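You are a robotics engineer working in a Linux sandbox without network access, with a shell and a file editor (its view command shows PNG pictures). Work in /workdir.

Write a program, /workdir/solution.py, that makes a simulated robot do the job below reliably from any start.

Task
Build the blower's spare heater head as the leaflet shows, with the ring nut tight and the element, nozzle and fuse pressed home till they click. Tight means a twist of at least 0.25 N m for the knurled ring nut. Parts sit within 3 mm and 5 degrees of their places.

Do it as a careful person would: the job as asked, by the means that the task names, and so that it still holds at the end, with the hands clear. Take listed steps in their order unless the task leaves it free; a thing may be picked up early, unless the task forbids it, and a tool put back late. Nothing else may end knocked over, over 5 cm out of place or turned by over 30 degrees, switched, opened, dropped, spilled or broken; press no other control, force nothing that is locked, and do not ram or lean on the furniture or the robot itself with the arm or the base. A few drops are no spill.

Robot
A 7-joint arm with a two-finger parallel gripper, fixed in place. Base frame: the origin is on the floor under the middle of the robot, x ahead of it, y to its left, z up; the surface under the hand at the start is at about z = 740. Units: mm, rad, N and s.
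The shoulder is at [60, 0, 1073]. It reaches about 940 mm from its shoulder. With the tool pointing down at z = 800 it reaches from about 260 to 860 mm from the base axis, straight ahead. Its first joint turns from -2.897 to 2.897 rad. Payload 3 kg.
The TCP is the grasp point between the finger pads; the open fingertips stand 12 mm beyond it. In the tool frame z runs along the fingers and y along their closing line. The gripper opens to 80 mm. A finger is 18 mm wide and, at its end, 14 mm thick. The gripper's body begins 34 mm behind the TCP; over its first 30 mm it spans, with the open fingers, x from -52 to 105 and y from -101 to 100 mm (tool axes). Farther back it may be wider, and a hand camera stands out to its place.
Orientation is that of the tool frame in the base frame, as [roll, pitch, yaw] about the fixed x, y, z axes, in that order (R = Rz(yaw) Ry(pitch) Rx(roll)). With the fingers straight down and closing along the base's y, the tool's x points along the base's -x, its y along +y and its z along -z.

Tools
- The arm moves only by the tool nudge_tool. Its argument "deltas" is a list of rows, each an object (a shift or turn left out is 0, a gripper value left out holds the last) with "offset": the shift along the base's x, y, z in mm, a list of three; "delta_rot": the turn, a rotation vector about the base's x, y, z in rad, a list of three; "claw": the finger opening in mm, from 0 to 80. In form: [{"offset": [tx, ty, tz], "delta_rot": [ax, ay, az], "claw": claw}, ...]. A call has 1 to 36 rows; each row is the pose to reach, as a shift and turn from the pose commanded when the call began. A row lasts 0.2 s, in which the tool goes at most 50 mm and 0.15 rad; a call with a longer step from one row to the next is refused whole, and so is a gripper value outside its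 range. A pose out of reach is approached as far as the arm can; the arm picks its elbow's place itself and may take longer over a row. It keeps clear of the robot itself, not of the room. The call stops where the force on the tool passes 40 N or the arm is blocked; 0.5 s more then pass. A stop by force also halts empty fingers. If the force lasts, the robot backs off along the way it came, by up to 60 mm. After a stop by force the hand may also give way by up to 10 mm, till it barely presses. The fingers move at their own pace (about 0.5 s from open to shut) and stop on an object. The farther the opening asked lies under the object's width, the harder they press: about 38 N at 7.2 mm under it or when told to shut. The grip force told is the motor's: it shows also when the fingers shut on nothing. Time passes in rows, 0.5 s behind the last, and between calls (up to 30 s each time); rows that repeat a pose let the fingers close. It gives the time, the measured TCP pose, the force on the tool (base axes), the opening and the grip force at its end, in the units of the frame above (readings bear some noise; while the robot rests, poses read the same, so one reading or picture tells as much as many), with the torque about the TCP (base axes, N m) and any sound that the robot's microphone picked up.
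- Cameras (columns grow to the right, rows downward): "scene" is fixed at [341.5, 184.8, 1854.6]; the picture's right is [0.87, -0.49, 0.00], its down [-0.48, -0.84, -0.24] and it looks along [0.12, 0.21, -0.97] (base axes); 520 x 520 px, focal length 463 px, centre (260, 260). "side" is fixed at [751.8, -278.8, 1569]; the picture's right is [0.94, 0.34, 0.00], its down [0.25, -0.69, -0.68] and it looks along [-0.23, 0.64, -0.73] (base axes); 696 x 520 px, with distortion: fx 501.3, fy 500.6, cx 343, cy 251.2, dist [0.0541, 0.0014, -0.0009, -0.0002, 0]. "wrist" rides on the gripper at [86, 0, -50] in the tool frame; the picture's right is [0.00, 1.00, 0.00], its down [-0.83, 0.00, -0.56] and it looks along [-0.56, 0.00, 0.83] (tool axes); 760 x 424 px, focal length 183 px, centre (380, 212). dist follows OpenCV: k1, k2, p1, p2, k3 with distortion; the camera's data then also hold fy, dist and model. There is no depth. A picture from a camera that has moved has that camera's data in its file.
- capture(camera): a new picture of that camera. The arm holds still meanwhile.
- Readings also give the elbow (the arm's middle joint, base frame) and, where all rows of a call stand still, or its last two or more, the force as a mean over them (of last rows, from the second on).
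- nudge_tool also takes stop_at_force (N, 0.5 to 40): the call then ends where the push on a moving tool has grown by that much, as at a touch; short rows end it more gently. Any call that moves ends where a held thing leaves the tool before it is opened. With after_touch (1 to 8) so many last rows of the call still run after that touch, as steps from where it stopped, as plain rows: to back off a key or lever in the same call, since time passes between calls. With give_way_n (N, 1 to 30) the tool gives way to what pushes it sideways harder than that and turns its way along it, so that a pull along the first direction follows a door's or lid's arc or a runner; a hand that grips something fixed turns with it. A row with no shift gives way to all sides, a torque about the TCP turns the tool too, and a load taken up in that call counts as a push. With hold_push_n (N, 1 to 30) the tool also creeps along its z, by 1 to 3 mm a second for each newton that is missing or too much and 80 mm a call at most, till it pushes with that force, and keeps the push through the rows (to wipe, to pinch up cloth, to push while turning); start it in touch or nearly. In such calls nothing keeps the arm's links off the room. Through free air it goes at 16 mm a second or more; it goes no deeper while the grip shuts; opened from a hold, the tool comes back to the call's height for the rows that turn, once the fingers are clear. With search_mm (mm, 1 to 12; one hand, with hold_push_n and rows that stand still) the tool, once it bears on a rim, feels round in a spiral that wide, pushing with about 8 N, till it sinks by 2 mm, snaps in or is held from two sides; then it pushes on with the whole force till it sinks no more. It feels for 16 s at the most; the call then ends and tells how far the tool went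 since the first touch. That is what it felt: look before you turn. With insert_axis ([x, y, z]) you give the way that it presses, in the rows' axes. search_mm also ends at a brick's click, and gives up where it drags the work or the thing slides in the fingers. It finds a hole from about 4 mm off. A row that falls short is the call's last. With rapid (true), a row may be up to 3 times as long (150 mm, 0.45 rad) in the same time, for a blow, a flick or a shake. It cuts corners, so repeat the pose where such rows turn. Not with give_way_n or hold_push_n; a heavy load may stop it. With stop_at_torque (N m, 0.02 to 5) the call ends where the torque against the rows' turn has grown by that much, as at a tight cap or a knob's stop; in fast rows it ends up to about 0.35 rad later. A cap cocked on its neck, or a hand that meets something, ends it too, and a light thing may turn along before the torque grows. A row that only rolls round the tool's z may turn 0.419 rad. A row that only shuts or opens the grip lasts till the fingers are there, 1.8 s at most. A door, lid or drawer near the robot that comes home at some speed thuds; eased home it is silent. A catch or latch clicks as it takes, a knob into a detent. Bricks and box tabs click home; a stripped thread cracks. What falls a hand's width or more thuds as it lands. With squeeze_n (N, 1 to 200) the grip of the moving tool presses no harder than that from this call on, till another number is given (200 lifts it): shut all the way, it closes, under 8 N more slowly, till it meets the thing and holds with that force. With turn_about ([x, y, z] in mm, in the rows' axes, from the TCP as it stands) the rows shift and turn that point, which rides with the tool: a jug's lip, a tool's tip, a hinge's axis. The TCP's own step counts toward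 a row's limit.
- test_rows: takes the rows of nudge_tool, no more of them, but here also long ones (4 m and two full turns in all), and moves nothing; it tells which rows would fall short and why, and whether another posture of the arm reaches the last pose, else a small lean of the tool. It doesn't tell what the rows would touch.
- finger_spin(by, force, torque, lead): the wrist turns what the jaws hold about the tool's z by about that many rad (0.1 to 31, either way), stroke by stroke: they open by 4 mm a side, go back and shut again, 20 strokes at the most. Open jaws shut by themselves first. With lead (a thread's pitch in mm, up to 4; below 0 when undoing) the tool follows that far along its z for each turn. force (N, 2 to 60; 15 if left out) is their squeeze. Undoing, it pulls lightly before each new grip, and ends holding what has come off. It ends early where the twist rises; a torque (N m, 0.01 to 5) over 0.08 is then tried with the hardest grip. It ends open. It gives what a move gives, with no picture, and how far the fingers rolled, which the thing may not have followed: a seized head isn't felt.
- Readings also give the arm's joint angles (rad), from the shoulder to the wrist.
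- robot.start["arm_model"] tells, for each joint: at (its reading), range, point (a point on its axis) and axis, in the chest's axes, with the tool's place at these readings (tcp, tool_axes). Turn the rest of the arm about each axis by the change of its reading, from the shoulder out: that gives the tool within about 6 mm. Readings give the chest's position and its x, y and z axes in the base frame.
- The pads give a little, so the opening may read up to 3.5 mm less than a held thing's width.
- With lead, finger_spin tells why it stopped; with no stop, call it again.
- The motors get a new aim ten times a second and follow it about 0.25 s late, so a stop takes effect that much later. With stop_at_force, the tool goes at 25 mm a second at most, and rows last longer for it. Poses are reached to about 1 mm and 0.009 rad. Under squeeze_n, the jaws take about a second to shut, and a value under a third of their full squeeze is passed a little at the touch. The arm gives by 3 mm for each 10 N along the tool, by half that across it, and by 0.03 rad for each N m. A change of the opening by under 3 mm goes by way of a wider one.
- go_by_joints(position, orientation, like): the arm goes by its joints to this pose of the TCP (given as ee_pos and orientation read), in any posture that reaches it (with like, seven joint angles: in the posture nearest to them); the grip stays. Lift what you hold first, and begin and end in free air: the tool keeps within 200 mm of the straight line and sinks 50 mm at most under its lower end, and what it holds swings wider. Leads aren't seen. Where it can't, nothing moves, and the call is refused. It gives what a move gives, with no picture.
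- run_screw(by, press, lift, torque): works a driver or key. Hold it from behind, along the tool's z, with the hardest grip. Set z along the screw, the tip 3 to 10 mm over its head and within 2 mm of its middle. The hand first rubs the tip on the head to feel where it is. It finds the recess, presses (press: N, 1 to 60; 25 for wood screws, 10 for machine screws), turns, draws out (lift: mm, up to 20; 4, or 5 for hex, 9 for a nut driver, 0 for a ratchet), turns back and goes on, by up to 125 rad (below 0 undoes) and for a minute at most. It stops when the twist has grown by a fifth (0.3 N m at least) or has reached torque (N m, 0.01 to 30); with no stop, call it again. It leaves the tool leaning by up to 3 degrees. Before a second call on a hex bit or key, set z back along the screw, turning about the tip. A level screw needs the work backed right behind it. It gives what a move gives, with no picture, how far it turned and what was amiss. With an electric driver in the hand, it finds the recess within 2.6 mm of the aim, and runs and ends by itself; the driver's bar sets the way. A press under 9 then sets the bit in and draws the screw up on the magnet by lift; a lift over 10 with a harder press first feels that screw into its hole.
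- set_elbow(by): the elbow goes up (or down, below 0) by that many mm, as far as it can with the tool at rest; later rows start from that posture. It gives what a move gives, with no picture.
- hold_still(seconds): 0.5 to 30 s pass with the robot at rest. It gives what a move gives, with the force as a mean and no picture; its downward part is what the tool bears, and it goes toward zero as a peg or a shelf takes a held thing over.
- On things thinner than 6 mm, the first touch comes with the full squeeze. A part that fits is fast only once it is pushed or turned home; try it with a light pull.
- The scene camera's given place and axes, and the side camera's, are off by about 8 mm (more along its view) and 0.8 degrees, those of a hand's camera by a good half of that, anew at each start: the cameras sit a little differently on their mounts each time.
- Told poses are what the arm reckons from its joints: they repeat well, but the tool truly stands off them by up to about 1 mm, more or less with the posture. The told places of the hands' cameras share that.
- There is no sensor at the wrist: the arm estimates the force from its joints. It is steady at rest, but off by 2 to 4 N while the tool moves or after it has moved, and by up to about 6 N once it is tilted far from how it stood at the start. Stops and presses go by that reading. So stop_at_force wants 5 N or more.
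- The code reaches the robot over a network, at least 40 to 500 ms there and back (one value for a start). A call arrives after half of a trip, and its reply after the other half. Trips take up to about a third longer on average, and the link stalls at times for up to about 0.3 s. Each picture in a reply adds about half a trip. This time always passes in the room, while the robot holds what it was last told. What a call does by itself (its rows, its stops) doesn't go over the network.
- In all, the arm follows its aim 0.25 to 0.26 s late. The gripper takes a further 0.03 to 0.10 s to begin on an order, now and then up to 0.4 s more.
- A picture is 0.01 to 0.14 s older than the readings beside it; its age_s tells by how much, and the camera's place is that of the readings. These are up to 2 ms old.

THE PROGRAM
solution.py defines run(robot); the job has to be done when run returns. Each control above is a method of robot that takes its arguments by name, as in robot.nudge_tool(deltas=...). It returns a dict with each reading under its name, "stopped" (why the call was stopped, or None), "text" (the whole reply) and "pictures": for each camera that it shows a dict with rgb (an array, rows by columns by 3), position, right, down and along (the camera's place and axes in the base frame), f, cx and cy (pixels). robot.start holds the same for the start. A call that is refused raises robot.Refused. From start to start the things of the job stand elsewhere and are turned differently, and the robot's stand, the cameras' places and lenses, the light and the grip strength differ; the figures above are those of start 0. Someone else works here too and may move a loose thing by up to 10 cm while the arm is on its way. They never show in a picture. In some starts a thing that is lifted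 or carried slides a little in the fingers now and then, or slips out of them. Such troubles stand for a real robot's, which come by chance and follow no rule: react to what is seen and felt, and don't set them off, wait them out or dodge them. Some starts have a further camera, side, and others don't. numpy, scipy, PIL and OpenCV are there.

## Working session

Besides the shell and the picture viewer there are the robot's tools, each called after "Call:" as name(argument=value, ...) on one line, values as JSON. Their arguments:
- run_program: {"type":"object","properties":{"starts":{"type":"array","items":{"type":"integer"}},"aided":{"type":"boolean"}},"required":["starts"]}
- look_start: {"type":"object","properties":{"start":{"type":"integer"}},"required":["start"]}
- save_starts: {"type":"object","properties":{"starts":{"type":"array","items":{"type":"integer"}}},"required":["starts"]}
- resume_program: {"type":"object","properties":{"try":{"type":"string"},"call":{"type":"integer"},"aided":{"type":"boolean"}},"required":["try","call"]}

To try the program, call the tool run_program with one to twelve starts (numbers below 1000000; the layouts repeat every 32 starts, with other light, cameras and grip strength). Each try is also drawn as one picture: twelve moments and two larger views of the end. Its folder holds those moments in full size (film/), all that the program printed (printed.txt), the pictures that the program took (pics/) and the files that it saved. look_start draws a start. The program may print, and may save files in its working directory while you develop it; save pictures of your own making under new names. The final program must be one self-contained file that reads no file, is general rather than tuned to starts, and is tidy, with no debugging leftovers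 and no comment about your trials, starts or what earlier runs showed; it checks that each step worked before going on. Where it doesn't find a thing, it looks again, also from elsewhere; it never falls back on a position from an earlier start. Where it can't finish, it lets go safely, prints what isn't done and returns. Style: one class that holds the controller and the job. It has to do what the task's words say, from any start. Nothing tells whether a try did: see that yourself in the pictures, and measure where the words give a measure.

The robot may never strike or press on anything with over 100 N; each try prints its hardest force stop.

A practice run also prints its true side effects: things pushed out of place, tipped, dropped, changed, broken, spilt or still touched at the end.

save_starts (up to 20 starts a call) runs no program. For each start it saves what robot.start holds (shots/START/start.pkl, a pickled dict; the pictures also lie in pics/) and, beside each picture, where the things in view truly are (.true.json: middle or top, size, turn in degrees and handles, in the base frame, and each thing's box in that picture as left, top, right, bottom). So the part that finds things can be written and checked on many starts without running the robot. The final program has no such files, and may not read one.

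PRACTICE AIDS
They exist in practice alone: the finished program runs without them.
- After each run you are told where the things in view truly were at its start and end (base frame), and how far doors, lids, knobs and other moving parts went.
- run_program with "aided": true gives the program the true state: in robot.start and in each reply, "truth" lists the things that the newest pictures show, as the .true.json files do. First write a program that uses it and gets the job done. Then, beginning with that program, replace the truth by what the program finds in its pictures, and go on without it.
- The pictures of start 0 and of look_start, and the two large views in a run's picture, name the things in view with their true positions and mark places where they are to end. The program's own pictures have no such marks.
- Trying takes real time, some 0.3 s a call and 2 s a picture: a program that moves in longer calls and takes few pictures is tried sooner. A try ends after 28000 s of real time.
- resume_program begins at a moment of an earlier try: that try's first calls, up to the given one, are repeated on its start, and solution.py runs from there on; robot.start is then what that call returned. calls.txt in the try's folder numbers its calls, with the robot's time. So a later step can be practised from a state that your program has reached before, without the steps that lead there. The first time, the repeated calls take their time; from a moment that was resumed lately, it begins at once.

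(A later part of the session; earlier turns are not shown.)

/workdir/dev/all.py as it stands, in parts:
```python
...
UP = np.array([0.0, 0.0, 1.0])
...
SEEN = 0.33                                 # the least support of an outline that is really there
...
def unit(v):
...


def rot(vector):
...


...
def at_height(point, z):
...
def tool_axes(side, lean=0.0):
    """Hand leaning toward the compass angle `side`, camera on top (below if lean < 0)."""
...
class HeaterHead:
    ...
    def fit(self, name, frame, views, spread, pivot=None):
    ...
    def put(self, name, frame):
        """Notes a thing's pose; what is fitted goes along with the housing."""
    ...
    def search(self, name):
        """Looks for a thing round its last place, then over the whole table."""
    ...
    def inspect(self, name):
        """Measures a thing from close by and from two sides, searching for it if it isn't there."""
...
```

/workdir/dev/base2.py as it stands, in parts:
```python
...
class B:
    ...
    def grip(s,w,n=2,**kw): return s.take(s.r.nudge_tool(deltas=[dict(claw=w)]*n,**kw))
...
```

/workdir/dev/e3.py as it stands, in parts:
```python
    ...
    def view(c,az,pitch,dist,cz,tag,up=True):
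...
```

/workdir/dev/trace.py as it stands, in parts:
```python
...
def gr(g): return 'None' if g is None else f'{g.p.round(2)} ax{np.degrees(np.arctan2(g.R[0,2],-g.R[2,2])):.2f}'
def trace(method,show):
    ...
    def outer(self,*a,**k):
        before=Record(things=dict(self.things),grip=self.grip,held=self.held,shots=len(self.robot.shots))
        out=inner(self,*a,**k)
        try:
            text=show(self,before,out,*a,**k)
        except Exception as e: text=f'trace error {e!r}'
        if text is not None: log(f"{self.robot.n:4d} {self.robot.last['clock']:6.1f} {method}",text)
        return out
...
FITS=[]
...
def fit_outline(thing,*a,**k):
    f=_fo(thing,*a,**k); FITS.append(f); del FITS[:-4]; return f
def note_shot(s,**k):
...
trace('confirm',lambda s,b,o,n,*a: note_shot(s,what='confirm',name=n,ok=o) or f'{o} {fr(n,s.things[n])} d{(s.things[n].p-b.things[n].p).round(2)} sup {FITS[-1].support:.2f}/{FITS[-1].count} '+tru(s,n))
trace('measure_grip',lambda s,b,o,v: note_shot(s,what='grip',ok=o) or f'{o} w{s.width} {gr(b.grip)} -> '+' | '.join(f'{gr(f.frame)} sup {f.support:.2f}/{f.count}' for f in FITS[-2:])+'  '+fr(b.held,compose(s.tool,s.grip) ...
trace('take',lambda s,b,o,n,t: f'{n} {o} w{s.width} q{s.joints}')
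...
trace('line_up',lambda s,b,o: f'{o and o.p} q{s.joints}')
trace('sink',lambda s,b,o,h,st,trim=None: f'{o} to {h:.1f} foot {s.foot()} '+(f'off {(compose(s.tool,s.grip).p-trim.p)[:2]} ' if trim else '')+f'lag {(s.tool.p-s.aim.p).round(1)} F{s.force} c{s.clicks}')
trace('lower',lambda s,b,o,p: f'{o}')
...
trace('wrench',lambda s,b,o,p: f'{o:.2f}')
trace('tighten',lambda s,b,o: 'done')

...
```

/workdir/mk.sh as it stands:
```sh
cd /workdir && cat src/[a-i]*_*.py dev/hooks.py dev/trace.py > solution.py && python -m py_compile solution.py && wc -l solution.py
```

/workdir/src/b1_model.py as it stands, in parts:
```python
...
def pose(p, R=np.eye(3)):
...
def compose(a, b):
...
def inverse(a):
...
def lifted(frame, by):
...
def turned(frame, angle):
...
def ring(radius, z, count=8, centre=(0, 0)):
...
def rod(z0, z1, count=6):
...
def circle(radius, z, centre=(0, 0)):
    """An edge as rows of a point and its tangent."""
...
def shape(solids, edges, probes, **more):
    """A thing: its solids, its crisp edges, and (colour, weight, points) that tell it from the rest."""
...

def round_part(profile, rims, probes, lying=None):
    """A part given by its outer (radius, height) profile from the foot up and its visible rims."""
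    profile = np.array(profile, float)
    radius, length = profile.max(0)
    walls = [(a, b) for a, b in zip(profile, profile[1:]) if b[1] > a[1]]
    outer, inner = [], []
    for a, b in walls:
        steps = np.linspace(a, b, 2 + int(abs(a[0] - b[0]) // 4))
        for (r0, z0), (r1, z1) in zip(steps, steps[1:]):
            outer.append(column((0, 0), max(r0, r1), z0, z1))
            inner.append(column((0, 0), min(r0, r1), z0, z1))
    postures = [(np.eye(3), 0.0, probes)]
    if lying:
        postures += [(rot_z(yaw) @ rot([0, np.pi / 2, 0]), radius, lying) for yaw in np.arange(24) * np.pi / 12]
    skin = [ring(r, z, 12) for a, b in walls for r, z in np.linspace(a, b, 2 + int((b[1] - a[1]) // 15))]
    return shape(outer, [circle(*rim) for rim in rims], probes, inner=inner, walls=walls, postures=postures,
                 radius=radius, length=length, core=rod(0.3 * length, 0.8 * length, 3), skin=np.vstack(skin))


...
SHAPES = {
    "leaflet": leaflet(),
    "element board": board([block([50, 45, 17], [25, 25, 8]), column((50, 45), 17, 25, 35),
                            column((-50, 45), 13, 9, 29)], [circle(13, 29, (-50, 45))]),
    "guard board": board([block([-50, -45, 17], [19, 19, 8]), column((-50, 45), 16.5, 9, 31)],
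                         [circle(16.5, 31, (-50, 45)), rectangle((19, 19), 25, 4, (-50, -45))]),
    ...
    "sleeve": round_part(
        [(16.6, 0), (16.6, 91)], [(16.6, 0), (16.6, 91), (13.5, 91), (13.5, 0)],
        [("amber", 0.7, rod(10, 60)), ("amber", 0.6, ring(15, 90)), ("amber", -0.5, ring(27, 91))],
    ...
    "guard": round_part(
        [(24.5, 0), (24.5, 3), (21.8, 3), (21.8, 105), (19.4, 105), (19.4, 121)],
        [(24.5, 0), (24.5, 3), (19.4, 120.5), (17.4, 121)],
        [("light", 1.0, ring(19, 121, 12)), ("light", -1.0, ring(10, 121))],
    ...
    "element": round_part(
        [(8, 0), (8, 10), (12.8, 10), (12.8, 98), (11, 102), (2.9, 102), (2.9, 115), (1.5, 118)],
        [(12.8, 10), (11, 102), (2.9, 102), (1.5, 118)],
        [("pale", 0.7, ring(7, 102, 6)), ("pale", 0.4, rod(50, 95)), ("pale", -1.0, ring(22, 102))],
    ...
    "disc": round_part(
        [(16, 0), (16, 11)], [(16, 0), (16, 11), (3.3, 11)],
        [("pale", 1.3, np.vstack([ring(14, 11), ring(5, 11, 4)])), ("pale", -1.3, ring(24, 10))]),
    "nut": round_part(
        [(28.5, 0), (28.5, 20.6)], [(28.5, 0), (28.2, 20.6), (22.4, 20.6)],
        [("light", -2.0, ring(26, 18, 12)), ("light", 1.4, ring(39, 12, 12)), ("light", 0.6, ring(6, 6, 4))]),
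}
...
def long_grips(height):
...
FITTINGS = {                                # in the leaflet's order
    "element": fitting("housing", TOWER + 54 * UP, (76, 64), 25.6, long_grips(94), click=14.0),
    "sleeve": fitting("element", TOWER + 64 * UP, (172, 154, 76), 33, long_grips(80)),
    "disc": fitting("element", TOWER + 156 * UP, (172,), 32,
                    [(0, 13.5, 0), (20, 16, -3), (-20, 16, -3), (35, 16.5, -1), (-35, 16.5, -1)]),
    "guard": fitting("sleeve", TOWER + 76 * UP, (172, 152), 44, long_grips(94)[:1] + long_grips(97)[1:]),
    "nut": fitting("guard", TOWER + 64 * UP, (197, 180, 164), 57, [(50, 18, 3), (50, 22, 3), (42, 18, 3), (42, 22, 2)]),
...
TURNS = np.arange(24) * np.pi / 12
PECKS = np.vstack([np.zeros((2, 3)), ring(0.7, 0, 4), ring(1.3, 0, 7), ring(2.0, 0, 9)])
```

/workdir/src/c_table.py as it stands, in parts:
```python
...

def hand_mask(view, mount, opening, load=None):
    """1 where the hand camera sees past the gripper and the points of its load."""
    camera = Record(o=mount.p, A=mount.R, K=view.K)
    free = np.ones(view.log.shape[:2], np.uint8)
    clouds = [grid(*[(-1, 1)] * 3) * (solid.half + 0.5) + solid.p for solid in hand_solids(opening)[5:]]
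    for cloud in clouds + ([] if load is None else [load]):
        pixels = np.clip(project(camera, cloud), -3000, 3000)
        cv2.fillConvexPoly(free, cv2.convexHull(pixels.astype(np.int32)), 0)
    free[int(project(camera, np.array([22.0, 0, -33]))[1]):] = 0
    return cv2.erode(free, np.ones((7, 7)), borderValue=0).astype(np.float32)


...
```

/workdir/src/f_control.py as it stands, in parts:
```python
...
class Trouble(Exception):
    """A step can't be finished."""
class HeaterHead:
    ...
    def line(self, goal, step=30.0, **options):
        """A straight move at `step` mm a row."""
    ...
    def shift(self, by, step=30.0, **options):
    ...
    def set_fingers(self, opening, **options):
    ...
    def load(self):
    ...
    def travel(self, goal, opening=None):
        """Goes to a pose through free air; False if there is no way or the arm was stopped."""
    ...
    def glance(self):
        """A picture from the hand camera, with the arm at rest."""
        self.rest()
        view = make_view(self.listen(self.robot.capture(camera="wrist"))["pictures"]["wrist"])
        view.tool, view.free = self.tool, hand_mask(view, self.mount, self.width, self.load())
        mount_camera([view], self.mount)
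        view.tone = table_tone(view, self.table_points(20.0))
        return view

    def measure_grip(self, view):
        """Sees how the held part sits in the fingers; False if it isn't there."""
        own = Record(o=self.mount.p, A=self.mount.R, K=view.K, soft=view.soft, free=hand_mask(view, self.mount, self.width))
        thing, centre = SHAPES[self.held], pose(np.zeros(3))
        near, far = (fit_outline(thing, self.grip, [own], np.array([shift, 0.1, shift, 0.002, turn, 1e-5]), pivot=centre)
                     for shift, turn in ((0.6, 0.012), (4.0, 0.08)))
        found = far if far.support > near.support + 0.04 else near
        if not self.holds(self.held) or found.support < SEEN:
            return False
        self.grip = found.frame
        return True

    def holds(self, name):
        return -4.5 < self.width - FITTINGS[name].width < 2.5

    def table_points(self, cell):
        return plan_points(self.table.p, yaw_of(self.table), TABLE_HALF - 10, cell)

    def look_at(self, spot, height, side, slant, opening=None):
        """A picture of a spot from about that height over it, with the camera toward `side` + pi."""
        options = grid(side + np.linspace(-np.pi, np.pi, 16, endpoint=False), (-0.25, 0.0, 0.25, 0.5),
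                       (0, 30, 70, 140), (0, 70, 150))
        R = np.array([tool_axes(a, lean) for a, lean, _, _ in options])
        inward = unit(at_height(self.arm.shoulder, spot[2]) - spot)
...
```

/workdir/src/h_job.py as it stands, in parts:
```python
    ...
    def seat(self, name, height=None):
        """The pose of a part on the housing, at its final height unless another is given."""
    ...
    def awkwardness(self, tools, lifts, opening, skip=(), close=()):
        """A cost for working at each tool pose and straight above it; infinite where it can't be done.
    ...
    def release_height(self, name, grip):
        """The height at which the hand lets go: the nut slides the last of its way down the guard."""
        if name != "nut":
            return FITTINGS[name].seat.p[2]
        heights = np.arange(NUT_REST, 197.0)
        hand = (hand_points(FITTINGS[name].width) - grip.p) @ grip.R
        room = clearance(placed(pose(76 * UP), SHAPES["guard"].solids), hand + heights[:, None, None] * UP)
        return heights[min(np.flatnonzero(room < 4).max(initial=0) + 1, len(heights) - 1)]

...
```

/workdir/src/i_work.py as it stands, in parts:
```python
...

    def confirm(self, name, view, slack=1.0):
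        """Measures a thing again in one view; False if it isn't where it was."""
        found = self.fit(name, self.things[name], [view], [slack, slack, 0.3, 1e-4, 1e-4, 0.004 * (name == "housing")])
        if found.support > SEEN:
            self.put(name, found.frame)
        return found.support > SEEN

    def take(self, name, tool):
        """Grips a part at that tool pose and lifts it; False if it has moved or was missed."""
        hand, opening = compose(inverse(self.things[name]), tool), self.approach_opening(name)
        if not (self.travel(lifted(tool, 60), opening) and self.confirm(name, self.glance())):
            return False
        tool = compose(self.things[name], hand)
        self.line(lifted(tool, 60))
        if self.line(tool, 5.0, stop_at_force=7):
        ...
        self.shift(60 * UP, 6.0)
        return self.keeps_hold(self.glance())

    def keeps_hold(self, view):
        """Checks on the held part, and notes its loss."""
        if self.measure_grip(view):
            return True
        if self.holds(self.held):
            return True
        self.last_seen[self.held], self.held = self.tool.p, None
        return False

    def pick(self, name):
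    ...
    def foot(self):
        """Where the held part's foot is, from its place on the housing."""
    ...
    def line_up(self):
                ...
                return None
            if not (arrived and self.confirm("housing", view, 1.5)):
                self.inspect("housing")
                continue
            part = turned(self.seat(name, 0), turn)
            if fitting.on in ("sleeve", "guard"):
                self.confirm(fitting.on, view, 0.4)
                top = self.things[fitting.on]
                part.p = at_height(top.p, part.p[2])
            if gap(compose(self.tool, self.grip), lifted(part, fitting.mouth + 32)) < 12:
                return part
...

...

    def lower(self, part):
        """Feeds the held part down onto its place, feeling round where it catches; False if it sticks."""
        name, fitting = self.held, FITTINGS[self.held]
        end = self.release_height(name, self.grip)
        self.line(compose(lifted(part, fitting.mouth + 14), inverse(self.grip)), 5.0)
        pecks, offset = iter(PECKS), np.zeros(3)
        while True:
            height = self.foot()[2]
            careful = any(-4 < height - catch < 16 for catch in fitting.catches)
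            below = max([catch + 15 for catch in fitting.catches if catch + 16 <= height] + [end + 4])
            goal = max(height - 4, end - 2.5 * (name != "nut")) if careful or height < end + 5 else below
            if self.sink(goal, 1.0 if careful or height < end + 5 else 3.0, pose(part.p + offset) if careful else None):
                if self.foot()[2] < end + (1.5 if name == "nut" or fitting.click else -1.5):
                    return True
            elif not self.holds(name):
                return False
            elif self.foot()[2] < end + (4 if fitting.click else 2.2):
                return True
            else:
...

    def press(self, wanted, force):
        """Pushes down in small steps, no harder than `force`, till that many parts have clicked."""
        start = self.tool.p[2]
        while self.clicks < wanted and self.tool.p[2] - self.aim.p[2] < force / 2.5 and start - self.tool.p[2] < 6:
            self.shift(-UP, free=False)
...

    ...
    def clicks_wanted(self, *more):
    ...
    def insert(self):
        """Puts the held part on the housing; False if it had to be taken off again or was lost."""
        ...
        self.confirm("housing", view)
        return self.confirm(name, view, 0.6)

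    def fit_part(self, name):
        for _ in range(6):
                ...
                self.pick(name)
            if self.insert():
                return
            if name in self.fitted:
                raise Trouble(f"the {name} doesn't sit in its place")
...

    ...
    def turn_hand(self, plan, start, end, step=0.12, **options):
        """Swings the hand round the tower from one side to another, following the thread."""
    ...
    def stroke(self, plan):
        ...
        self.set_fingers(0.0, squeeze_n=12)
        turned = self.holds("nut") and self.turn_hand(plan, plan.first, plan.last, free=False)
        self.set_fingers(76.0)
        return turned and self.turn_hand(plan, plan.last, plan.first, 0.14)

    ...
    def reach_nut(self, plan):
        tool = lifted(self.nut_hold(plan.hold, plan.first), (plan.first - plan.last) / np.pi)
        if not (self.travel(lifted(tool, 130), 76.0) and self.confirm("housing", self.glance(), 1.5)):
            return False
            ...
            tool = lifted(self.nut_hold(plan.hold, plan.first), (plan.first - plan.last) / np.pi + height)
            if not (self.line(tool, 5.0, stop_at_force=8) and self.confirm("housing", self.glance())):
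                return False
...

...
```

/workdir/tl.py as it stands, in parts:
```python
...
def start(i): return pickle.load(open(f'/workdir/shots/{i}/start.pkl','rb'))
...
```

```bash
cd /workdir && cat > ed.py <<'E'
def sub(f,a,b):
    f='/workdir/'+f; s=open(f).read(); assert s.count(a)==1,(f,a,s.count(a)); open(f,'w').write(s.replace(a,b))
def method(f,name,new):
    """replace a def (method or function) by new text"""
    import re
    f='/workdir/'+f; s=open(f).read(); m=re.search(r'^( *)def '+name+r'\(',s,re.M); assert m,name
    ind=m.group(1); e=re.search(r'\n\n+(?= {0,%d}\S)'%len(ind),s[m.start():])
    end=m.start()+e.start() if e else len(s.rstrip('\n'))
    open(f,'w').write(s[:m.start()]+new.strip('\n')+s[end:] if new else s[:m.start()]+s[end:].lstrip('\n'))
E
python - <<'E'
from ed import *
f='src/b1_model.py'
sub(f,'''[(24.5, 0), (24.5, 3), (21.8, 3), (21.8, 105), (19.4, 105), (19.4, 121)],
        [(24.5, 0), (24.5, 3), (19.4, 120.5), (17.4, 121)],''','''[(24.5, 0), (24.5, 4), (21.8, 4), (21.8, 105.3), (19.4, 105.3), (19.4, 121)],
        [(24.5, 0), (24.5, 4), (21.7, 105.3), (19.3, 120.8), (17.2, 120.9)],''')
sub(f,'''[(8, 0), (8, 10), (12.8, 10), (12.8, 98), (11, 102), (2.9, 102), (2.9, 115), (1.5, 118)],
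        [(12.8, 10), (11, 102), (2.9, 102), (1.5, 118)],''','''[(8, 0), (8, 9.7), (12.55, 9.7), (12.55, 98), (10.6, 101.6), (2.9, 101.6), (2.9, 115), (1.5, 118)],
        [(12.55, 9.7), (10.6, 101.6), (2.9, 101.6), (1.5, 117.7)],''')
sub(f,'[(16.6, 0), (16.6, 91), (13.5, 91), (13.5, 0)]','[(16.6, 0), (16.6, 91), (13.4, 91), (13.4, 0)]')
sub(f,'[(16, 0), (16, 11), (3.3, 11)]','[(15.9, 0.2), (16, 11), (3.3, 10.9)]')
sub(f,'[(28.5, 0), (28.2, 20.6), (22.4, 20.6)]','[(28.4, 0), (28.2, 20.3), (22.3, 20.3)]')
method(f,'fitting','''
def fitting(on, place, catches, width, grips, click=0.0, ease=0.0, release=None):
    """How a part goes on: onto what, its foot's final place on the housing, the heights at which it may catch
    on the way down, its width, and its grips as (lean in degrees, height of the TCP, its distance from the axis).

    `click` is the push that clicks it home. A part that slides on by itself is held slackly below `ease` and let
    go at `release`, so that the stiff arm can't lever the element out of its socket.
    """
    return Record(on=on, seat=pose(place), catches=catches, mouth=catches[0], width=width, click=click, ease=ease,
                  release=release or place[2],
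                  grips=[(np.radians(lean), height, out * np.sign(lean)) for lean, height, out in grips])
''')
sub(f,'(76, 64), 25.6, long_grips(94)','(76, 64), 25.6, long_grips(90)[:1] + long_grips(93)[1:]')
sub(f,'(172, 154, 76), 33, long_grips(80))','(172,), 33, long_grips(68), ease=167, release=115)')
sub(f,'(-35, 16.5, -1)]),','(-35, 16.5, -1)], release=169.5),')
sub(f,'long_grips(97)[1:]),','long_grips(97)[1:],\n                     ease=145, release=80),')
f='src/c_table.py'
sub(f,'def hand_mask(view, mount, opening, load=None):','def hand_mask(view, mount, opening, load=()):')
sub(f,'the points of its load','the convex pieces of its load')
sub(f,'clouds + ([] if load is None else [load])','clouds + list(load)')
sub('src/b1_model.py','''    return shape(outer, [circle(*rim) for rim in rims], probes, inner=inner, walls=walls, postures=postures,
                 radius=radius, length=length, core=rod(0.3 * length, 0.8 * length, 3), skin=np.vstack(skin))''','''    pieces = [np.vstack(skin)]
    if bore:
        hoops = np.stack([ring(r, z, 16) for r in (bore, radius) for z in (0, length)], 1)
        pieces = np.hstack([hoops, np.roll(hoops, 1, 0)])
    return shape(outer, [circle(*rim) for rim in rims], probes, inner=inner, walls=walls, postures=postures, pieces=pieces,
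                 radius=radius, length=length, core=rod(0.3 * length, 0.8 * length, 3), skin=np.vstack(skin))''')
sub('src/b1_model.py','def round_part(profile, rims, probes, lying=None):','def round_part(profile, rims, probes, lying=None, bore=0.0):')
sub('src/b1_model.py','("light", 0.6, ring(6, 6, 4))]),','("light", 0.6, ring(6, 6, 4))],\n        bore=22.0),')
f='src/f_control.py'
sub(f,'''        view.tool, view.free = self.tool, hand_mask(view, self.mount, self.width, self.load())
''','''        load = [piece @ self.grip.R.T + self.grip.p for piece in SHAPES[self.held].pieces] if self.held else []
        view.tool, view.free = self.tool, hand_mask(view, self.mount, self.width, load)
''')
method(f,'measure_grip','''
    def measure_grip(self, view):
        """Sees how the held part sits in the fingers, where it may have slid or swung; False if it isn't seen."""
        own = Record(o=self.mount.p, A=self.mount.R, K=view.K, soft=view.soft, free=hand_mask(view, self.mount, self.width))
        down = -UP @ self.tool.R * [1, 0, 1]

        def attempt(guess, shift, turn):
            spread = np.array([shift, 0.1, shift, 0.002, turn, 1e-5])
            return fit_outline(SHAPES[self.held], guess, [own], spread, pivot=pose(np.zeros(3)))

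        found = attempt(self.grip, 0.5, 0.008)
        for swings in ([0], [-0.7, -0.4, -0.18, 0.18, 0.4, 0.7]):
            guesses = [compose(pose(slide * down, rot([0, angle, 0])), self.grip) for angle in swings
                       for slide in np.arange(0, min(SHAPES[self.held].length + 5, 40), 6)]
            slid = max((attempt(guess, 2.5, 0.05) for guess in guesses), key=lambda other: other.support)
            if slid.support > found.support + 0.07:
                found = attempt(slid.frame, 1.0, 0.015)
            if found.support > 0.48:
                break
        if found.support > SEEN:
            self.grip = found.frame
        return found.support > SEEN
''')
sub(f,'-4.5 < self.width','-7 < self.width')
f='src/h_job.py'
sub(f,'''            return FITTINGS[name].seat.p[2]
''','''            return FITTINGS[name].release
''')
f='src/i_work.py'
method(f,'keeps_hold','''
    def keeps_hold(self, view):
        """Checks on the held part, and notes its loss."""
        if self.width > 5:
            self.measure_grip(view)
            return True
        self.last_seen[self.held], self.held = self.tool.p, None
        return False
''')
method(f,'confirm','''
    def confirm(self, name, view, slack=1.0):
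        """Measures a thing again in one view; False if it isn't where it was, None if the view can't tell."""
        found = self.fit(name, self.things[name], [view], [slack, slack, 0.3, 1e-4, 1e-4, 0.004 * (name == "housing")])
        if found.count < (60 if name == "housing" else 20):
            return None
        if found.support > SEEN:
            self.put(name, found.frame)
        return bool(found.support > SEEN)
''')
sub(f,'''            if not (arrived and self.confirm("housing", view, 1.5)):
                self.inspect("housing")
                continue
            part = turned(self.seat(name, 0), turn)
            if fitting.on in ("sleeve", "guard"):
                self.confirm(fitting.on, view, 0.4)
                top = self.things[fitting.on]
                part.p = at_height(top.p, part.p[2])
''','''            seen = [self.confirm("housing", view, 1.5)]
            if fitting.on != "housing":
                seen.append(self.confirm(fitting.on, view, 0.4 if seen[0] else 1.2))
            if not arrived or False in seen or True not in seen:
                self.inspect("housing")
                continue
            part = turned(self.seat(name, 0), turn)
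            if fitting.on != "housing":
                part.p = at_height(self.things[fitting.on].p, part.p[2])
''')
method(f,'sink','''
    def sink(self, height, step, axis=None):
        """Lowers the held part's foot to that height, steering it toward the point `axis`; False if it catches."""
        by = (height - self.foot()[2]) * UP
        if axis is not None:
            off = (axis - compose(self.tool, self.grip).p)[:2]
            by[:2] = unit(off) * max(0.7 * np.linalg.norm(off) - 0.12, 0)
        return self.shift(by, step, stop_at_force=5, free=False) and self.foot()[2] < height + 1.2
''')
method(f,'lower','''
    def lower(self, part):
        """Feeds the held part down toward its place, feeling round where it catches; False if it sticks."""
        name, fitting = self.held, FITTINGS[self.held]
        end = self.release_height(name, self.grip) + 3.5 * (fitting.click > 0)
        self.line(compose(lifted(part, fitting.mouth + 14), inverse(self.grip)), 5.0)
        pecks, offset, firm = iter(PECKS), np.zeros(3), max(end, fitting.ease)
        while self.foot()[2] > firm + 1.2:
            if not self.sink(max(self.foot()[2] - 4, firm), 1.0, part.p + offset):
                before, offset = offset, next(pecks, None)
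                if offset is None or not self.holds(name):
                    return False
                self.shift(at_height(offset - before, self.tool.p[2] - self.aim.p[2] + 2), 2.0)
        if firm > end:
            self.set_fingers(0.0, squeeze_n=2)
            return self.sink(firm - 20, 1.5) and self.sink(end, 3.0)
        return True
''')
sub(f,'''        return self.confirm(name, view, 0.6)''','''        return self.confirm(name, view, 0.6) is not False''')
sub(f,'''        turned = self.holds("nut") and self.turn_hand(plan, plan.first, plan.last, free=False)
        self.set_fingers(76.0)
        return turned and''','''        done = self.holds("nut") and self.turn_hand(plan, plan.first, plan.last, free=False)
        self.set_fingers(76.0)
        return done and''')
sub(f,'''self.confirm("housing", self.glance(), 1.5)):''','''self.confirm("housing", self.glance(), 1.5) is not False):''')
sub(f,'''self.confirm("housing", self.glance())):''','''self.confirm("housing", self.glance()) is not False):''')
sub(f,'''            if self.insert():
                return
''','''            if self.insert():
                return self.reclick()
''')
sub(f,'''    def fit_part(self, name):''','''    def reclick(self):
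        """Presses the element home again with a fingertip if it has come loose."""
        for _ in range(3):
            if self.clicks >= self.clicks_wanted():
                return
            if "guard" in self.fitted:
                raise Trouble("a part has come loose")
            tip = self.seat("element", 172).p
            tools = [pose(tip + 12 * UP + 5 * R[:, 1], R) for R in (tool_axes(side) for side in TURNS)]
            tool = tools[self.awkwardness([lifted(tool, 3) for tool in tools], (0, 30), 0.0, close=self.fitted).argmin()]
            if self.travel(lifted(tool, 30), 0.0) and self.confirm("housing", self.glance()):
                self.line(lifted(tool, 4), 5.0, stop_at_force=5)
                self.press(self.clicks_wanted(), FITTINGS["element"].click)
                self.shift(30 * UP, 5.0)

    def fit_part(self, name):''')
sub(f,'''start - self.tool.p[2] < 6''','''start - self.tool.p[2] < 7''')
f='dev/trace.py'
sub(f,"""(compose(s.tool,s.grip).p-trim.p)[:2]} ' if trim else""","""(compose(s.tool,s.grip).p-trim)[:2]} ' if trim is not None else""")
sub(f,"""' | '.join(f'{gr(f.frame)} sup {f.support:.2f}/{f.count}' for f in FITS[-2:])""","""f'{gr(s.grip)} near {FITS[b.fits].support:.2f}/{FITS[b.fits].count} best {max(f.support for f in FITS[b.fits:]):.2f} n{len(FITS)-b.fits}'""")
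sub(f,"FITS.append(f); del FITS[:-4]; return f","FITS.append(f); return f")
sub(f,"shots=len(self.robot.shots))","fits=len(FITS))")
sub(f,"trace('tighten'","trace('reclick',lambda s,b,o: f'c{s.clicks}')\ntrace('tighten'")
E
sh mk.sh
```

```text
1625 solution.py
```

Call:
run_program(starts=[1,6,8,21], aided=true)

```text
start 1: the program ran to its end; ended at 1172 s after 594 calls; force stops 0; side effects: none; picture: runs/022_start1/film.png
truly, at the start (base frame, mm): heater housing middle [549.0, 154.0, 778.0], turned -178.0 degrees; mica sleeve middle [551.0, 264.0, 785.0], turned -81.0 degrees; diffuser disc middle [533.0, 483.0, 755.0], turned 172.0 degrees; ribbed guard middle [508.0, -103.0, 800.0], turned -165.0 degrees; heating element middle [624.0, 360.0, 810.0], turned -82.0 degrees; knurled ring nut middle [589.0, -41.0, 750.0], turned 79.0 degrees; copper nozzle middle [469.0, -295.0, 766.0], turned -73.0 degrees; thermal fuse middle [474.0, 18.0, 760.0], turned -76.0 degrees
truly, at the end (base frame, mm): heater housing middle [549.0, 155.0, 778.0], turned -179.0 degrees; mica sleeve middle [563.0, 165.0, 849.0], turned -84.0 degrees; diffuser disc middle [563.0, 166.0, 902.0], turned 173.0 degrees; ribbed guard middle [563.0, 165.0, 876.0], turned -164.0 degrees; heating element middle [564.0, 166.0, 853.0], turned -179.0 degrees; knurled ring nut middle [564.0, 166.0, 814.0], turned 66.0 degrees; copper nozzle middle [564.0, 165.0, 947.0], turned -59.0 degrees; thermal fuse middle [502.0, 165.0, 791.0], turned -92.0 degrees; element board middle [572.0, 403.0, 757.0], turned -82.0 degrees; heater leaflet middle [907.0, 351.0, 873.0], turned -85.0 degrees
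done 3 1171.5

start 6: the program ran to its end; ended at 1074 s after 476 calls; force stops 0; side effects: none; picture: runs/022_start6/film.png
truly, at the start (base frame, mm): heater housing middle [604.0, 127.0, 778.0], turned -154.0 degrees; mica sleeve middle [569.0, 361.0, 785.0], turned 40.0 degrees; diffuser disc middle [528.0, 278.0, 746.0], turned -109.0 degrees; ribbed guard middle [791.0, 61.0, 800.0], turned -137.0 degrees; heating element middle [675.0, 451.0, 810.0], turned -99.0 degrees; knurled ring nut middle [605.0, -183.0, 759.0], turned -111.0 degrees; copper nozzle middle [803.0, -195.0, 766.0], turned -134.0 degrees; thermal fuse middle [684.0, 11.0, 760.0], turned -106.0 degrees; element board middle [638.0, 507.0, 757.0], turned -99.0 degrees
truly, at the end (base frame, mm): heater housing middle [600.0, 130.0, 778.0], turned -162.0 degrees; mica sleeve middle [610.0, 144.0, 849.0], turned 28.0 degrees; diffuser disc middle [611.0, 144.0, 902.0], turned -118.0 degrees; ribbed guard middle [611.0, 144.0, 876.0], turned -150.0 degrees; heating element middle [611.0, 145.0, 853.0], turned -163.0 degrees; knurled ring nut middle [611.0, 145.0, 814.0], turned -141.0 degrees; copper nozzle middle [611.0, 145.0, 947.0], turned -56.0 degrees; thermal fuse middle [684.0, 11.0, 760.0], turned -106.0 degrees; guard board middle [598.0, -152.0, 755.0], turned -90.0 degrees
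TROUBLE the fuse can't be gripped 1073.7

start 8: the program ran to its end; ended at 952 s after 571 calls; force stops 0; side effects: hh nozzle is still touched; picture: runs/022_start8/film.png
truly, at the start (base frame, mm): heater housing middle [668.0, -2.0, 778.0], turned -126.0 degrees; mica sleeve middle [479.0, 282.0, 785.0], turned -99.0 degrees; diffuser disc middle [448.0, 216.0, 746.0], turned -123.0 degrees; ribbed guard middle [479.0, -199.0, 800.0], turned 18.0 degrees; heating element middle [665.0, 186.0, 810.0], turned -98.0 degrees; knurled ring nut middle [451.0, -512.0, 750.0], turned 72.0 degrees; copper nozzle middle [772.0, -270.0, 766.0], turned -80.0 degrees; thermal fuse middle [682.0, -169.0, 760.0], turned 24.0 degrees; element board middle [628.0, 242.0, 757.0], turned -98.0 degrees
truly, at the end (base frame, mm): heater housing middle [665.0, 1.0, 778.0], turned -124.0 degrees; mica sleeve middle [665.0, 19.0, 849.0], turned -102.0 degrees; diffuser disc middle [665.0, 19.0, 902.0], turned -123.0 degrees; ribbed guard middle [665.0, 19.0, 876.0], turned 29.0 degrees; heating element middle [665.0, 19.0, 853.0], turned -125.0 degrees; knurled ring nut middle [665.0, 19.0, 814.0], turned 53.0 degrees; copper nozzle middle [661.0, 16.0, 986.0], turned -65.0 degrees; thermal fuse middle [682.0, -169.0, 760.0], turned 24.0 degrees; element board middle [628.0, 242.0, 757.0], turned -98.0 degrees; heater leaflet middle [929.0, 195.0, 873.0], turned -90.0 degrees
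TROUBLE the nozzle can't be put on 952.4

start 21: the program ran to its end; ended at 259 s after 120 calls; force stops 0; side effects: none; picture: runs/022_start21/film.png
truly, at the start (base frame, mm): heater housing middle [524.0, -48.0, 778.0], turned -159.0 degrees; mica sleeve middle [555.0, 85.0, 785.0], turned 100.0 degrees; diffuser disc middle [742.0, -64.0, 746.0], turned -110.0 degrees; ribbed guard middle [766.0, -332.0, 800.0], turned -146.0 degrees; heating element middle [616.0, 222.0, 810.0], turned -77.0 degrees; knurled ring nut middle [698.0, -435.0, 757.0], turned -177.0 degrees; copper nozzle middle [779.0, -180.0, 766.0], turned -130.0 degrees; thermal fuse middle [585.0, -364.0, 769.0], turned 10.0 degrees; guard board middle [598.0, -452.0, 755.0], turned -90.0 degrees
truly, at the end (base frame, mm): heater housing middle [524.0, -48.0, 778.0], turned -159.0 degrees; mica sleeve middle [780.0, 141.0, 757.0], turned 27.0 degrees; diffuser disc middle [742.0, -64.0, 746.0], turned -110.0 degrees; ribbed guard middle [766.0, -332.0, 800.0], turned -146.0 degrees; heating element middle [535.0, -33.0, 853.0], turned -159.0 degrees; knurled ring nut middle [698.0, -435.0, 757.0], turned -177.0 degrees; copper nozzle middle [779.0, -180.0, 766.0], turned -130.0 degrees; thermal fuse middle [585.0, -364.0, 769.0], turned 10.0 degrees; heater leaflet middle [909.0, 120.0, 873.0], turned -89.0 degrees; element board middle [561.0, 260.0, 757.0], turned -77.0 degrees
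TROUBLE the hand can't get at the sleeve 258.1
```

```bash
cd /workdir && ./lg 022_start1 'heard|False|FAIL|search|posture|wrench|plan_str|tighten|insert|press' | cut -c1-150 | head -70
```

```text
 >> 55 119.2 ['heard: snap']
 57 121.2 press True z 884.5 foot [-0.74 -0.21 55.11] c1
 61 125.2 insert element True c1
 92 182.3 insert sleeve True c1
 119 227.2 insert disc True c1
 155 293.0 insert guard True c1
 195 367.0 insert nut True c1
 195 367.0 plan_strokes 0 2.30 0.82
 262 535.1 wrench 0.00
 272 551.8 wrench 0.64
 273 554.8 tighten done
 297 602.9 sink False to 191.1 foot [0.47 -0.46 192.36] off [-0.41 -0.17] lag [-0.1 -0.4 1.3] F[0.9 -0.3 3.2] c1
 301 609.3 sink False to 184.5 foot [1.01 -0.15 186.26] off [0.13 0.14] lag [-0. -0.4 -0.] F[-0.2 -0.3 1.8] c1
 303 611.6 sink False to 184.5 foot [0.91 -0.25 186.56] off [0.03 0.04] lag [-0.1 -0.2 1.1] F[-0.2 0.1 0.4] c1
 305 614.4 sink False to 184.5 foot [0.82 -0. 187.16] off [-0.55 -0.21] lag [-0.5 -0.3 -0.] F[0.1 -0.3 0.5] c1
 307 617.4 sink False to 184.5 foot [0.72 -0.54 187.56] off [0.33 -0.75] lag [0.2 -0.6 -0.] F[0.8 0. 0.9] c1
 309 620.3 sink False to 184.5 foot [0.63 -0.49 187.46] off [0.24 0.29] lag [0.1 0.2 -0.] F[0.1 0.8 1.3] c1
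 311 623.1 sink False to 184.6 foot [0.61 -0.3 188.46] off [-0.77 0.48] lag [-0.4 0.2 -0.1] F[-2.5 0.1 1.4] c1
 313 626.2 sink False to 184.7 foot [1.22 -0.1 187.36] off [-0.83 -0.38] lag [-0.2 -0.4 -0.1] F[-1.7 -0.4 1.4] c1
 315 628.8 sink False to 184.5 foot [1.12 0. 188.26] off [-0.05 -0.98] lag [0.3 -0.5 -0.] F[-0.2 -0.6 1.2] c1
 317 631.8 sink False to 185.6 foot [1.08 -0.14 188.46] off [1.02 -0.87] lag [0.7 -0.3 -0.1] F[4. -0.5 -2.] c1
 319 634.7 sink False to 185.7 foot [0.57 -0.4 189.36] off [0.99 -0.11] lag [0.3 0.2 -0.1] F[3.7 -1.1 0.5] c1
 321 637.9 sink False to 186.2 foot [0.27 -0.56 189.36] off [0.2 0.74] lag [-0.2 0.5 -0.] F[1.5 0.2 0.] c1
 323 641.1 sink False to 188.4 foot [1.24 -0.14 190.26] off [0.07 1.41] lag [0.1 0.8 -0.2] F[-0.2 1.5 -0.7] c1
 325 644.2 sink False to 187.9 foot [2.32 0.24 190.96] off [0.27 1.09] lag [0.3 0.8 2.9] F[-2.5 0.2 2.9] c1
 327 647.5 sink False to 189.3 foot [3.45 0.7 191.16] off [0.7 0.3] lag [0.6 0.2 2.1] F[-0.4 -1.2 2.8] c1
 329 650.9 sink False to 189.4 foot [3.25 1.07 191.56] off [1.37 -0.38] lag [1.6 -0.5 2.3] F[4.6 -3.2 2.5] c1
 331 653.9 sink False to 189.8 foot [2.05 0.93 193.65] off [1.52 -0.76] lag [1.2 -0.6 0.1] F[3.9 -2. -2.] c1
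 333 657.0 sink False to 191.8 foot [0.47 -0.5 193.66] off [1.13 -1.5] lag [0.5 -1.3 -0.3] F[3.6 -0.1 -0.1] c1
 337 663.6 sink False to 184.5 foot [-0.97 -0.91 185.86] off [0.15 -0.62] lag [-0.1 -1.1 -0.1] F[1.9 1.1 0.4] c1
 339 666.4 sink False to 184.5 foot [-1.09 -0.75 186.66] off [-0.43 0.83] lag [-0.5 0.6 1.7] F[-1. 3.9 0.1] c1
 341 668.9 sink False to 184.5 foot [-0.99 -0.95 187.96] off [-1.52 1.31] lag [-1. 0.7 -0.4] F[-0.4 4. -2.5] c1
 343 671.9 sink False to 184.5 foot [-0.12 -0.28 187.76] off [-2. 1.74] lag [-1.1 1.1 -0.4] F[-0.2 2.7 -1.2] c1
 345 674.5 sink False to 184.5 foot [-0.07 -0.28 188.06] off [-2.83 0.69] lag [-0.8 0. -0.4] F[-2.6 1.8 -2.4] c1
 345 674.5 lower False
 346 677.0 insert nozzle False c1
 355 691.0 sink False to 192.0 foot [0.27 -0.84 191.74] off [-0.86 -0.31] lag [-0.6 -0.3 -0.] F[0.4 -0.4 0.2] c1
 357 693.9 sink False to 189.8 foot [0.39 -0.84 191.14] off [-0.74 -0.3] lag [-0.6 -0.3 1.3] F[-0.4 -0.3 2.9] c1
 359 696.9 sink False to 188.9 foot [0.39 -0.74 191.04] off [-0.74 -0.2] lag [-0.6 -0.2 -0.] F[0. 0.4 -0.5] c1
 361 699.6 sink False to 188.8 foot [0.59 -0.74 192.74] off [-1.03 -0.7] lag [-0.4 -0.3 -0.1] F[0. -0.4 0.4] c1
 365 706.0 sink False to 184.5 foot [0.68 -0.48 186.04] off [0.05 -0.44] lag [0.1 -0.9 1.9] F[-0.4 -2.2 7.3] c1
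 367 708.7 sink False to 184.5 foot [0.69 -0.54 186.54] off [0.06 0.49] lag [0.1 0.2 0.9] F[1.9 0.9 0.3] c1
 369 711.4 sink False to 184.5 foot [0.66 -0.62 186.74] off [-0.96 0.41] lag [-1.2 0.3 0.9] F[-1.7 1.3 0.5] c1
 371 713.8 sink False to 184.5 foot [0.75 -0.91 187.44] off [-1.55 -0.94] lag [-1.4 -0.8 -0.6] F[-3.8 -0.6 1.] c1
 373 716.3 sink False to 184.5 foot [0.75 -0.89 187.74] off [-0.67 -1.62] lag [-0.2 -0.9 -0.3] F[-3.1 -0.9 -1.] c1
 375 719.2 sink False to 184.5 foot [0.59 -0.7 188.34] off [0.28 -1.18] lag [0.3 -0.3 -0.] F[0.9 0.4 -0.1] c1
 377 722.5 sink False to 185.2 foot [0.59 -0.8 188.34] off [0.76 -0.26] lag [0.5 0.3 -0.] F[1.6 1.6 0.2] c1
 379 725.7 sink False to 184.7 foot [0.59 -0.8 187.84] off [0.28 0.76] lag [0.1 0.7 -0.] F[1.3 1.4 -0.6] c1
 381 728.4 sink False to 184.5 foot [0.64 -0.7 188.54] off [-0.78 1.11] lag [-0.3 0.5 -0.1] F[-2.9 0.8 0.7] c1
 383 731.0 sink False to 184.6 foot [0.71 -0.76 188.44] off [-1.59 0.34] lag [-0.6 0. -0.1] F[-2.4 0.4 -0.2] c1
 385 734.1 sink False to 185.0 foot [1.1 -0.54 188.24] off [-1.9 -0.69] lag [-0.9 -0.5 -0.3] F[-5.5 -1. -0.6] c1
 387 736.8 sink False to 184.6 foot [1.04 -0.51 188.64] off [-1.09 -1.7] lag [-0.1 -0.8 -0.2] F[-1.1 0.7 -0.2] c1
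 389 739.6 sink False to 185.7 foot [0.86 -0.62 189.24] off [0.08 -2.06] lag [0.5 -0.7 -0.2] F[1.7 0.3 0.5] c1
 391 742.8 sink False to 186.3 foot [1.11 -0.42 189.84] off [1.52 -1.17] lag [1. 0. -0.2] F[1.5 0.8 -0.2] c1
 393 746.0 sink False to 186.3 foot [1.05 -0.51 190.14] off [1.92 0.03] lag [0.7 0.5 -0.2] F[1.5 1. -0.6] c1
 395 748.9 sink False to 186.5 foot [1.05 -0.61 190.44] off [1.46 1.21] lag [0.2 0.8 -0.2] F[2.4 3.1 -0.7] c1
 397 751.8 sink False to 188.0 foot [0.94 -0.64 192.04] off [0.16 1.87] lag [-0.4 0.6 -0.2] F[-1.1 3.5 -1.6] c1
 399 754.6 sink False to 189.2 foot [1.21 -0.48 192.84] off [-0.92 1.79] lag [-0.6 0.3 -0.2] F[-3.4 4.2 -0.1] c1
 401 757.4 sink False to 192.3 foot [4.57 -1.28 196.34] off [1.56 -0.06] lag [0.7 -0.7 0.6] F[0.6 1.3 0.7] c1
 401 757.4 lower False
 402 759.4 insert nozzle False c1
 412 775.0 sink False to 187.6 foot [2.38 -0.06 189.45] off [1.18 0.5] lag [1.4 0.4 2.5] F[3.6 3. 4.8] c1
 414 778.4 sink False to 187.6 foot [2.07 -0.03 189.96] off [0.86 0.53] lag [0.8 0.4 -0.2] F[2.6 1.2 1.1] c1
 416 781.5 sink False to 187.8 foot [2.28 -0.12 189.67] off [1.08 0.44] lag [0.7 0.3 -0.1] F[3.1 0.5 1.2] c1
 418 784.6 sink False to 187.7 foot [2.46 -0.13 189.07] off [0.76 -0.07] lag [0.6 -0.1 1.4] F[0.9 0.3 4.] c1
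 420 787.7 sink False to 186.8 foot [2.44 -0.13 189.49] off [1.73 -0.06] lag [1.9 -0.1 2.5] F[5.3 -0.3 3.6] c1
 422 791.0 sink False to 187.2 foot [2.2 -0. 190.21] off [1.49 1.05] lag [1.3 0.7 -0.4] F[0.6 1.3 -0.6] c1
 424 794.0 sink False to 187.7 foot [2.16 -0.24 189.3] off [0.47 0.82] lag [0.3 0.6 -0.1] F[-0.3 0.8 0.8] c1
 426 797.0 sink False to 186.5 foot [1.96 0.01 189.89] off [-0.41 0.01] lag [-0.3 -0. 0.] F[-0.4 0. 0.1] c1
 428 800.0 sink False to 187.3 foot [2.14 -0.16 190.28] off [0.64 -0.86] lag [0.4 -0.6 -0.1] F[-0.1 -2.9 0.3] c1
```

```bash
cd /workdir && ./lg 022_start21 . 60 | cut -c1-200 | head -40
```

```text
 63 142.7 confirm True housing [523. -48.1 778.5] y-159.4 t0.0 d[-0.25 0.06 -0.03] sup 0.63/206 Thousing [524 -48 778] y-159 t0 [740 816]
 63 142.7 confirm True element [533.8 -33.3 853.5] y-159.4 t0.0 d[0.26 0.16 0.01] sup 0.60/83 Telement [535 -33 853] y-159 t0 [794 912]
 63 142.7 insert element True c1
 63 142.7 reclick c1
 69 154.3 inspect sleeve [554.6 84.8 785.2] y0.0 t0.0 sup 0.66 Tsleeve [555 85 785] y100 t0 [740 831]
 72 160.9 confirm True sleeve [554.6 84.6 785.3] y0.0 t0.0 d[0.04 -0.19 0.03] sup 0.65/127 Tsleeve [555 85 785] y100 t0 [740 831]
 78 172.2 measure_grip True w32.2 [-0.08 -0. 68.44] ax-0.00 -> [-0.46 0.08 68.32] ax0.17 near 0.63/65 best 0.64 n8 sleeve [555. 84.4 844.7] y-0.0 t0.2 Tsleeve [556 85 845] y100 t0 [799 891]
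 78 172.2 take sleeve True w32.2 q[-0.14 0.23 0.3 2.39 -0.13 0.53 -0.78]
 >> 79 175.2 ['stopped in row 7: the held thing left the tool; the commanded pose is now the measured one']
 79 175.2 travel FAILED [533.41 -33.69 1012.84] gap 123.9 q[-0.15 -0.18 0.31 2.51 0.07 0.8 -0.93]
 81 176.6 line_up None q[-0.15 -0.18 0.31 2.51 0.07 0.8 -0.93]
 81 176.6 insert sleeve False c1
 114 239.9 search sleeve [779.1 140.7 756.4] y117.8 t90.1 Tsleeve [780 141 757] y27 t90 [735 778]
 120 258.1 inspect sleeve [779.2 140.8 756.2] y117.1 t90.1 sup 0.66 Tsleeve [780 141 757] y27 t90 [735 778]
TROUBLE the hand can't get at the sleeve
```

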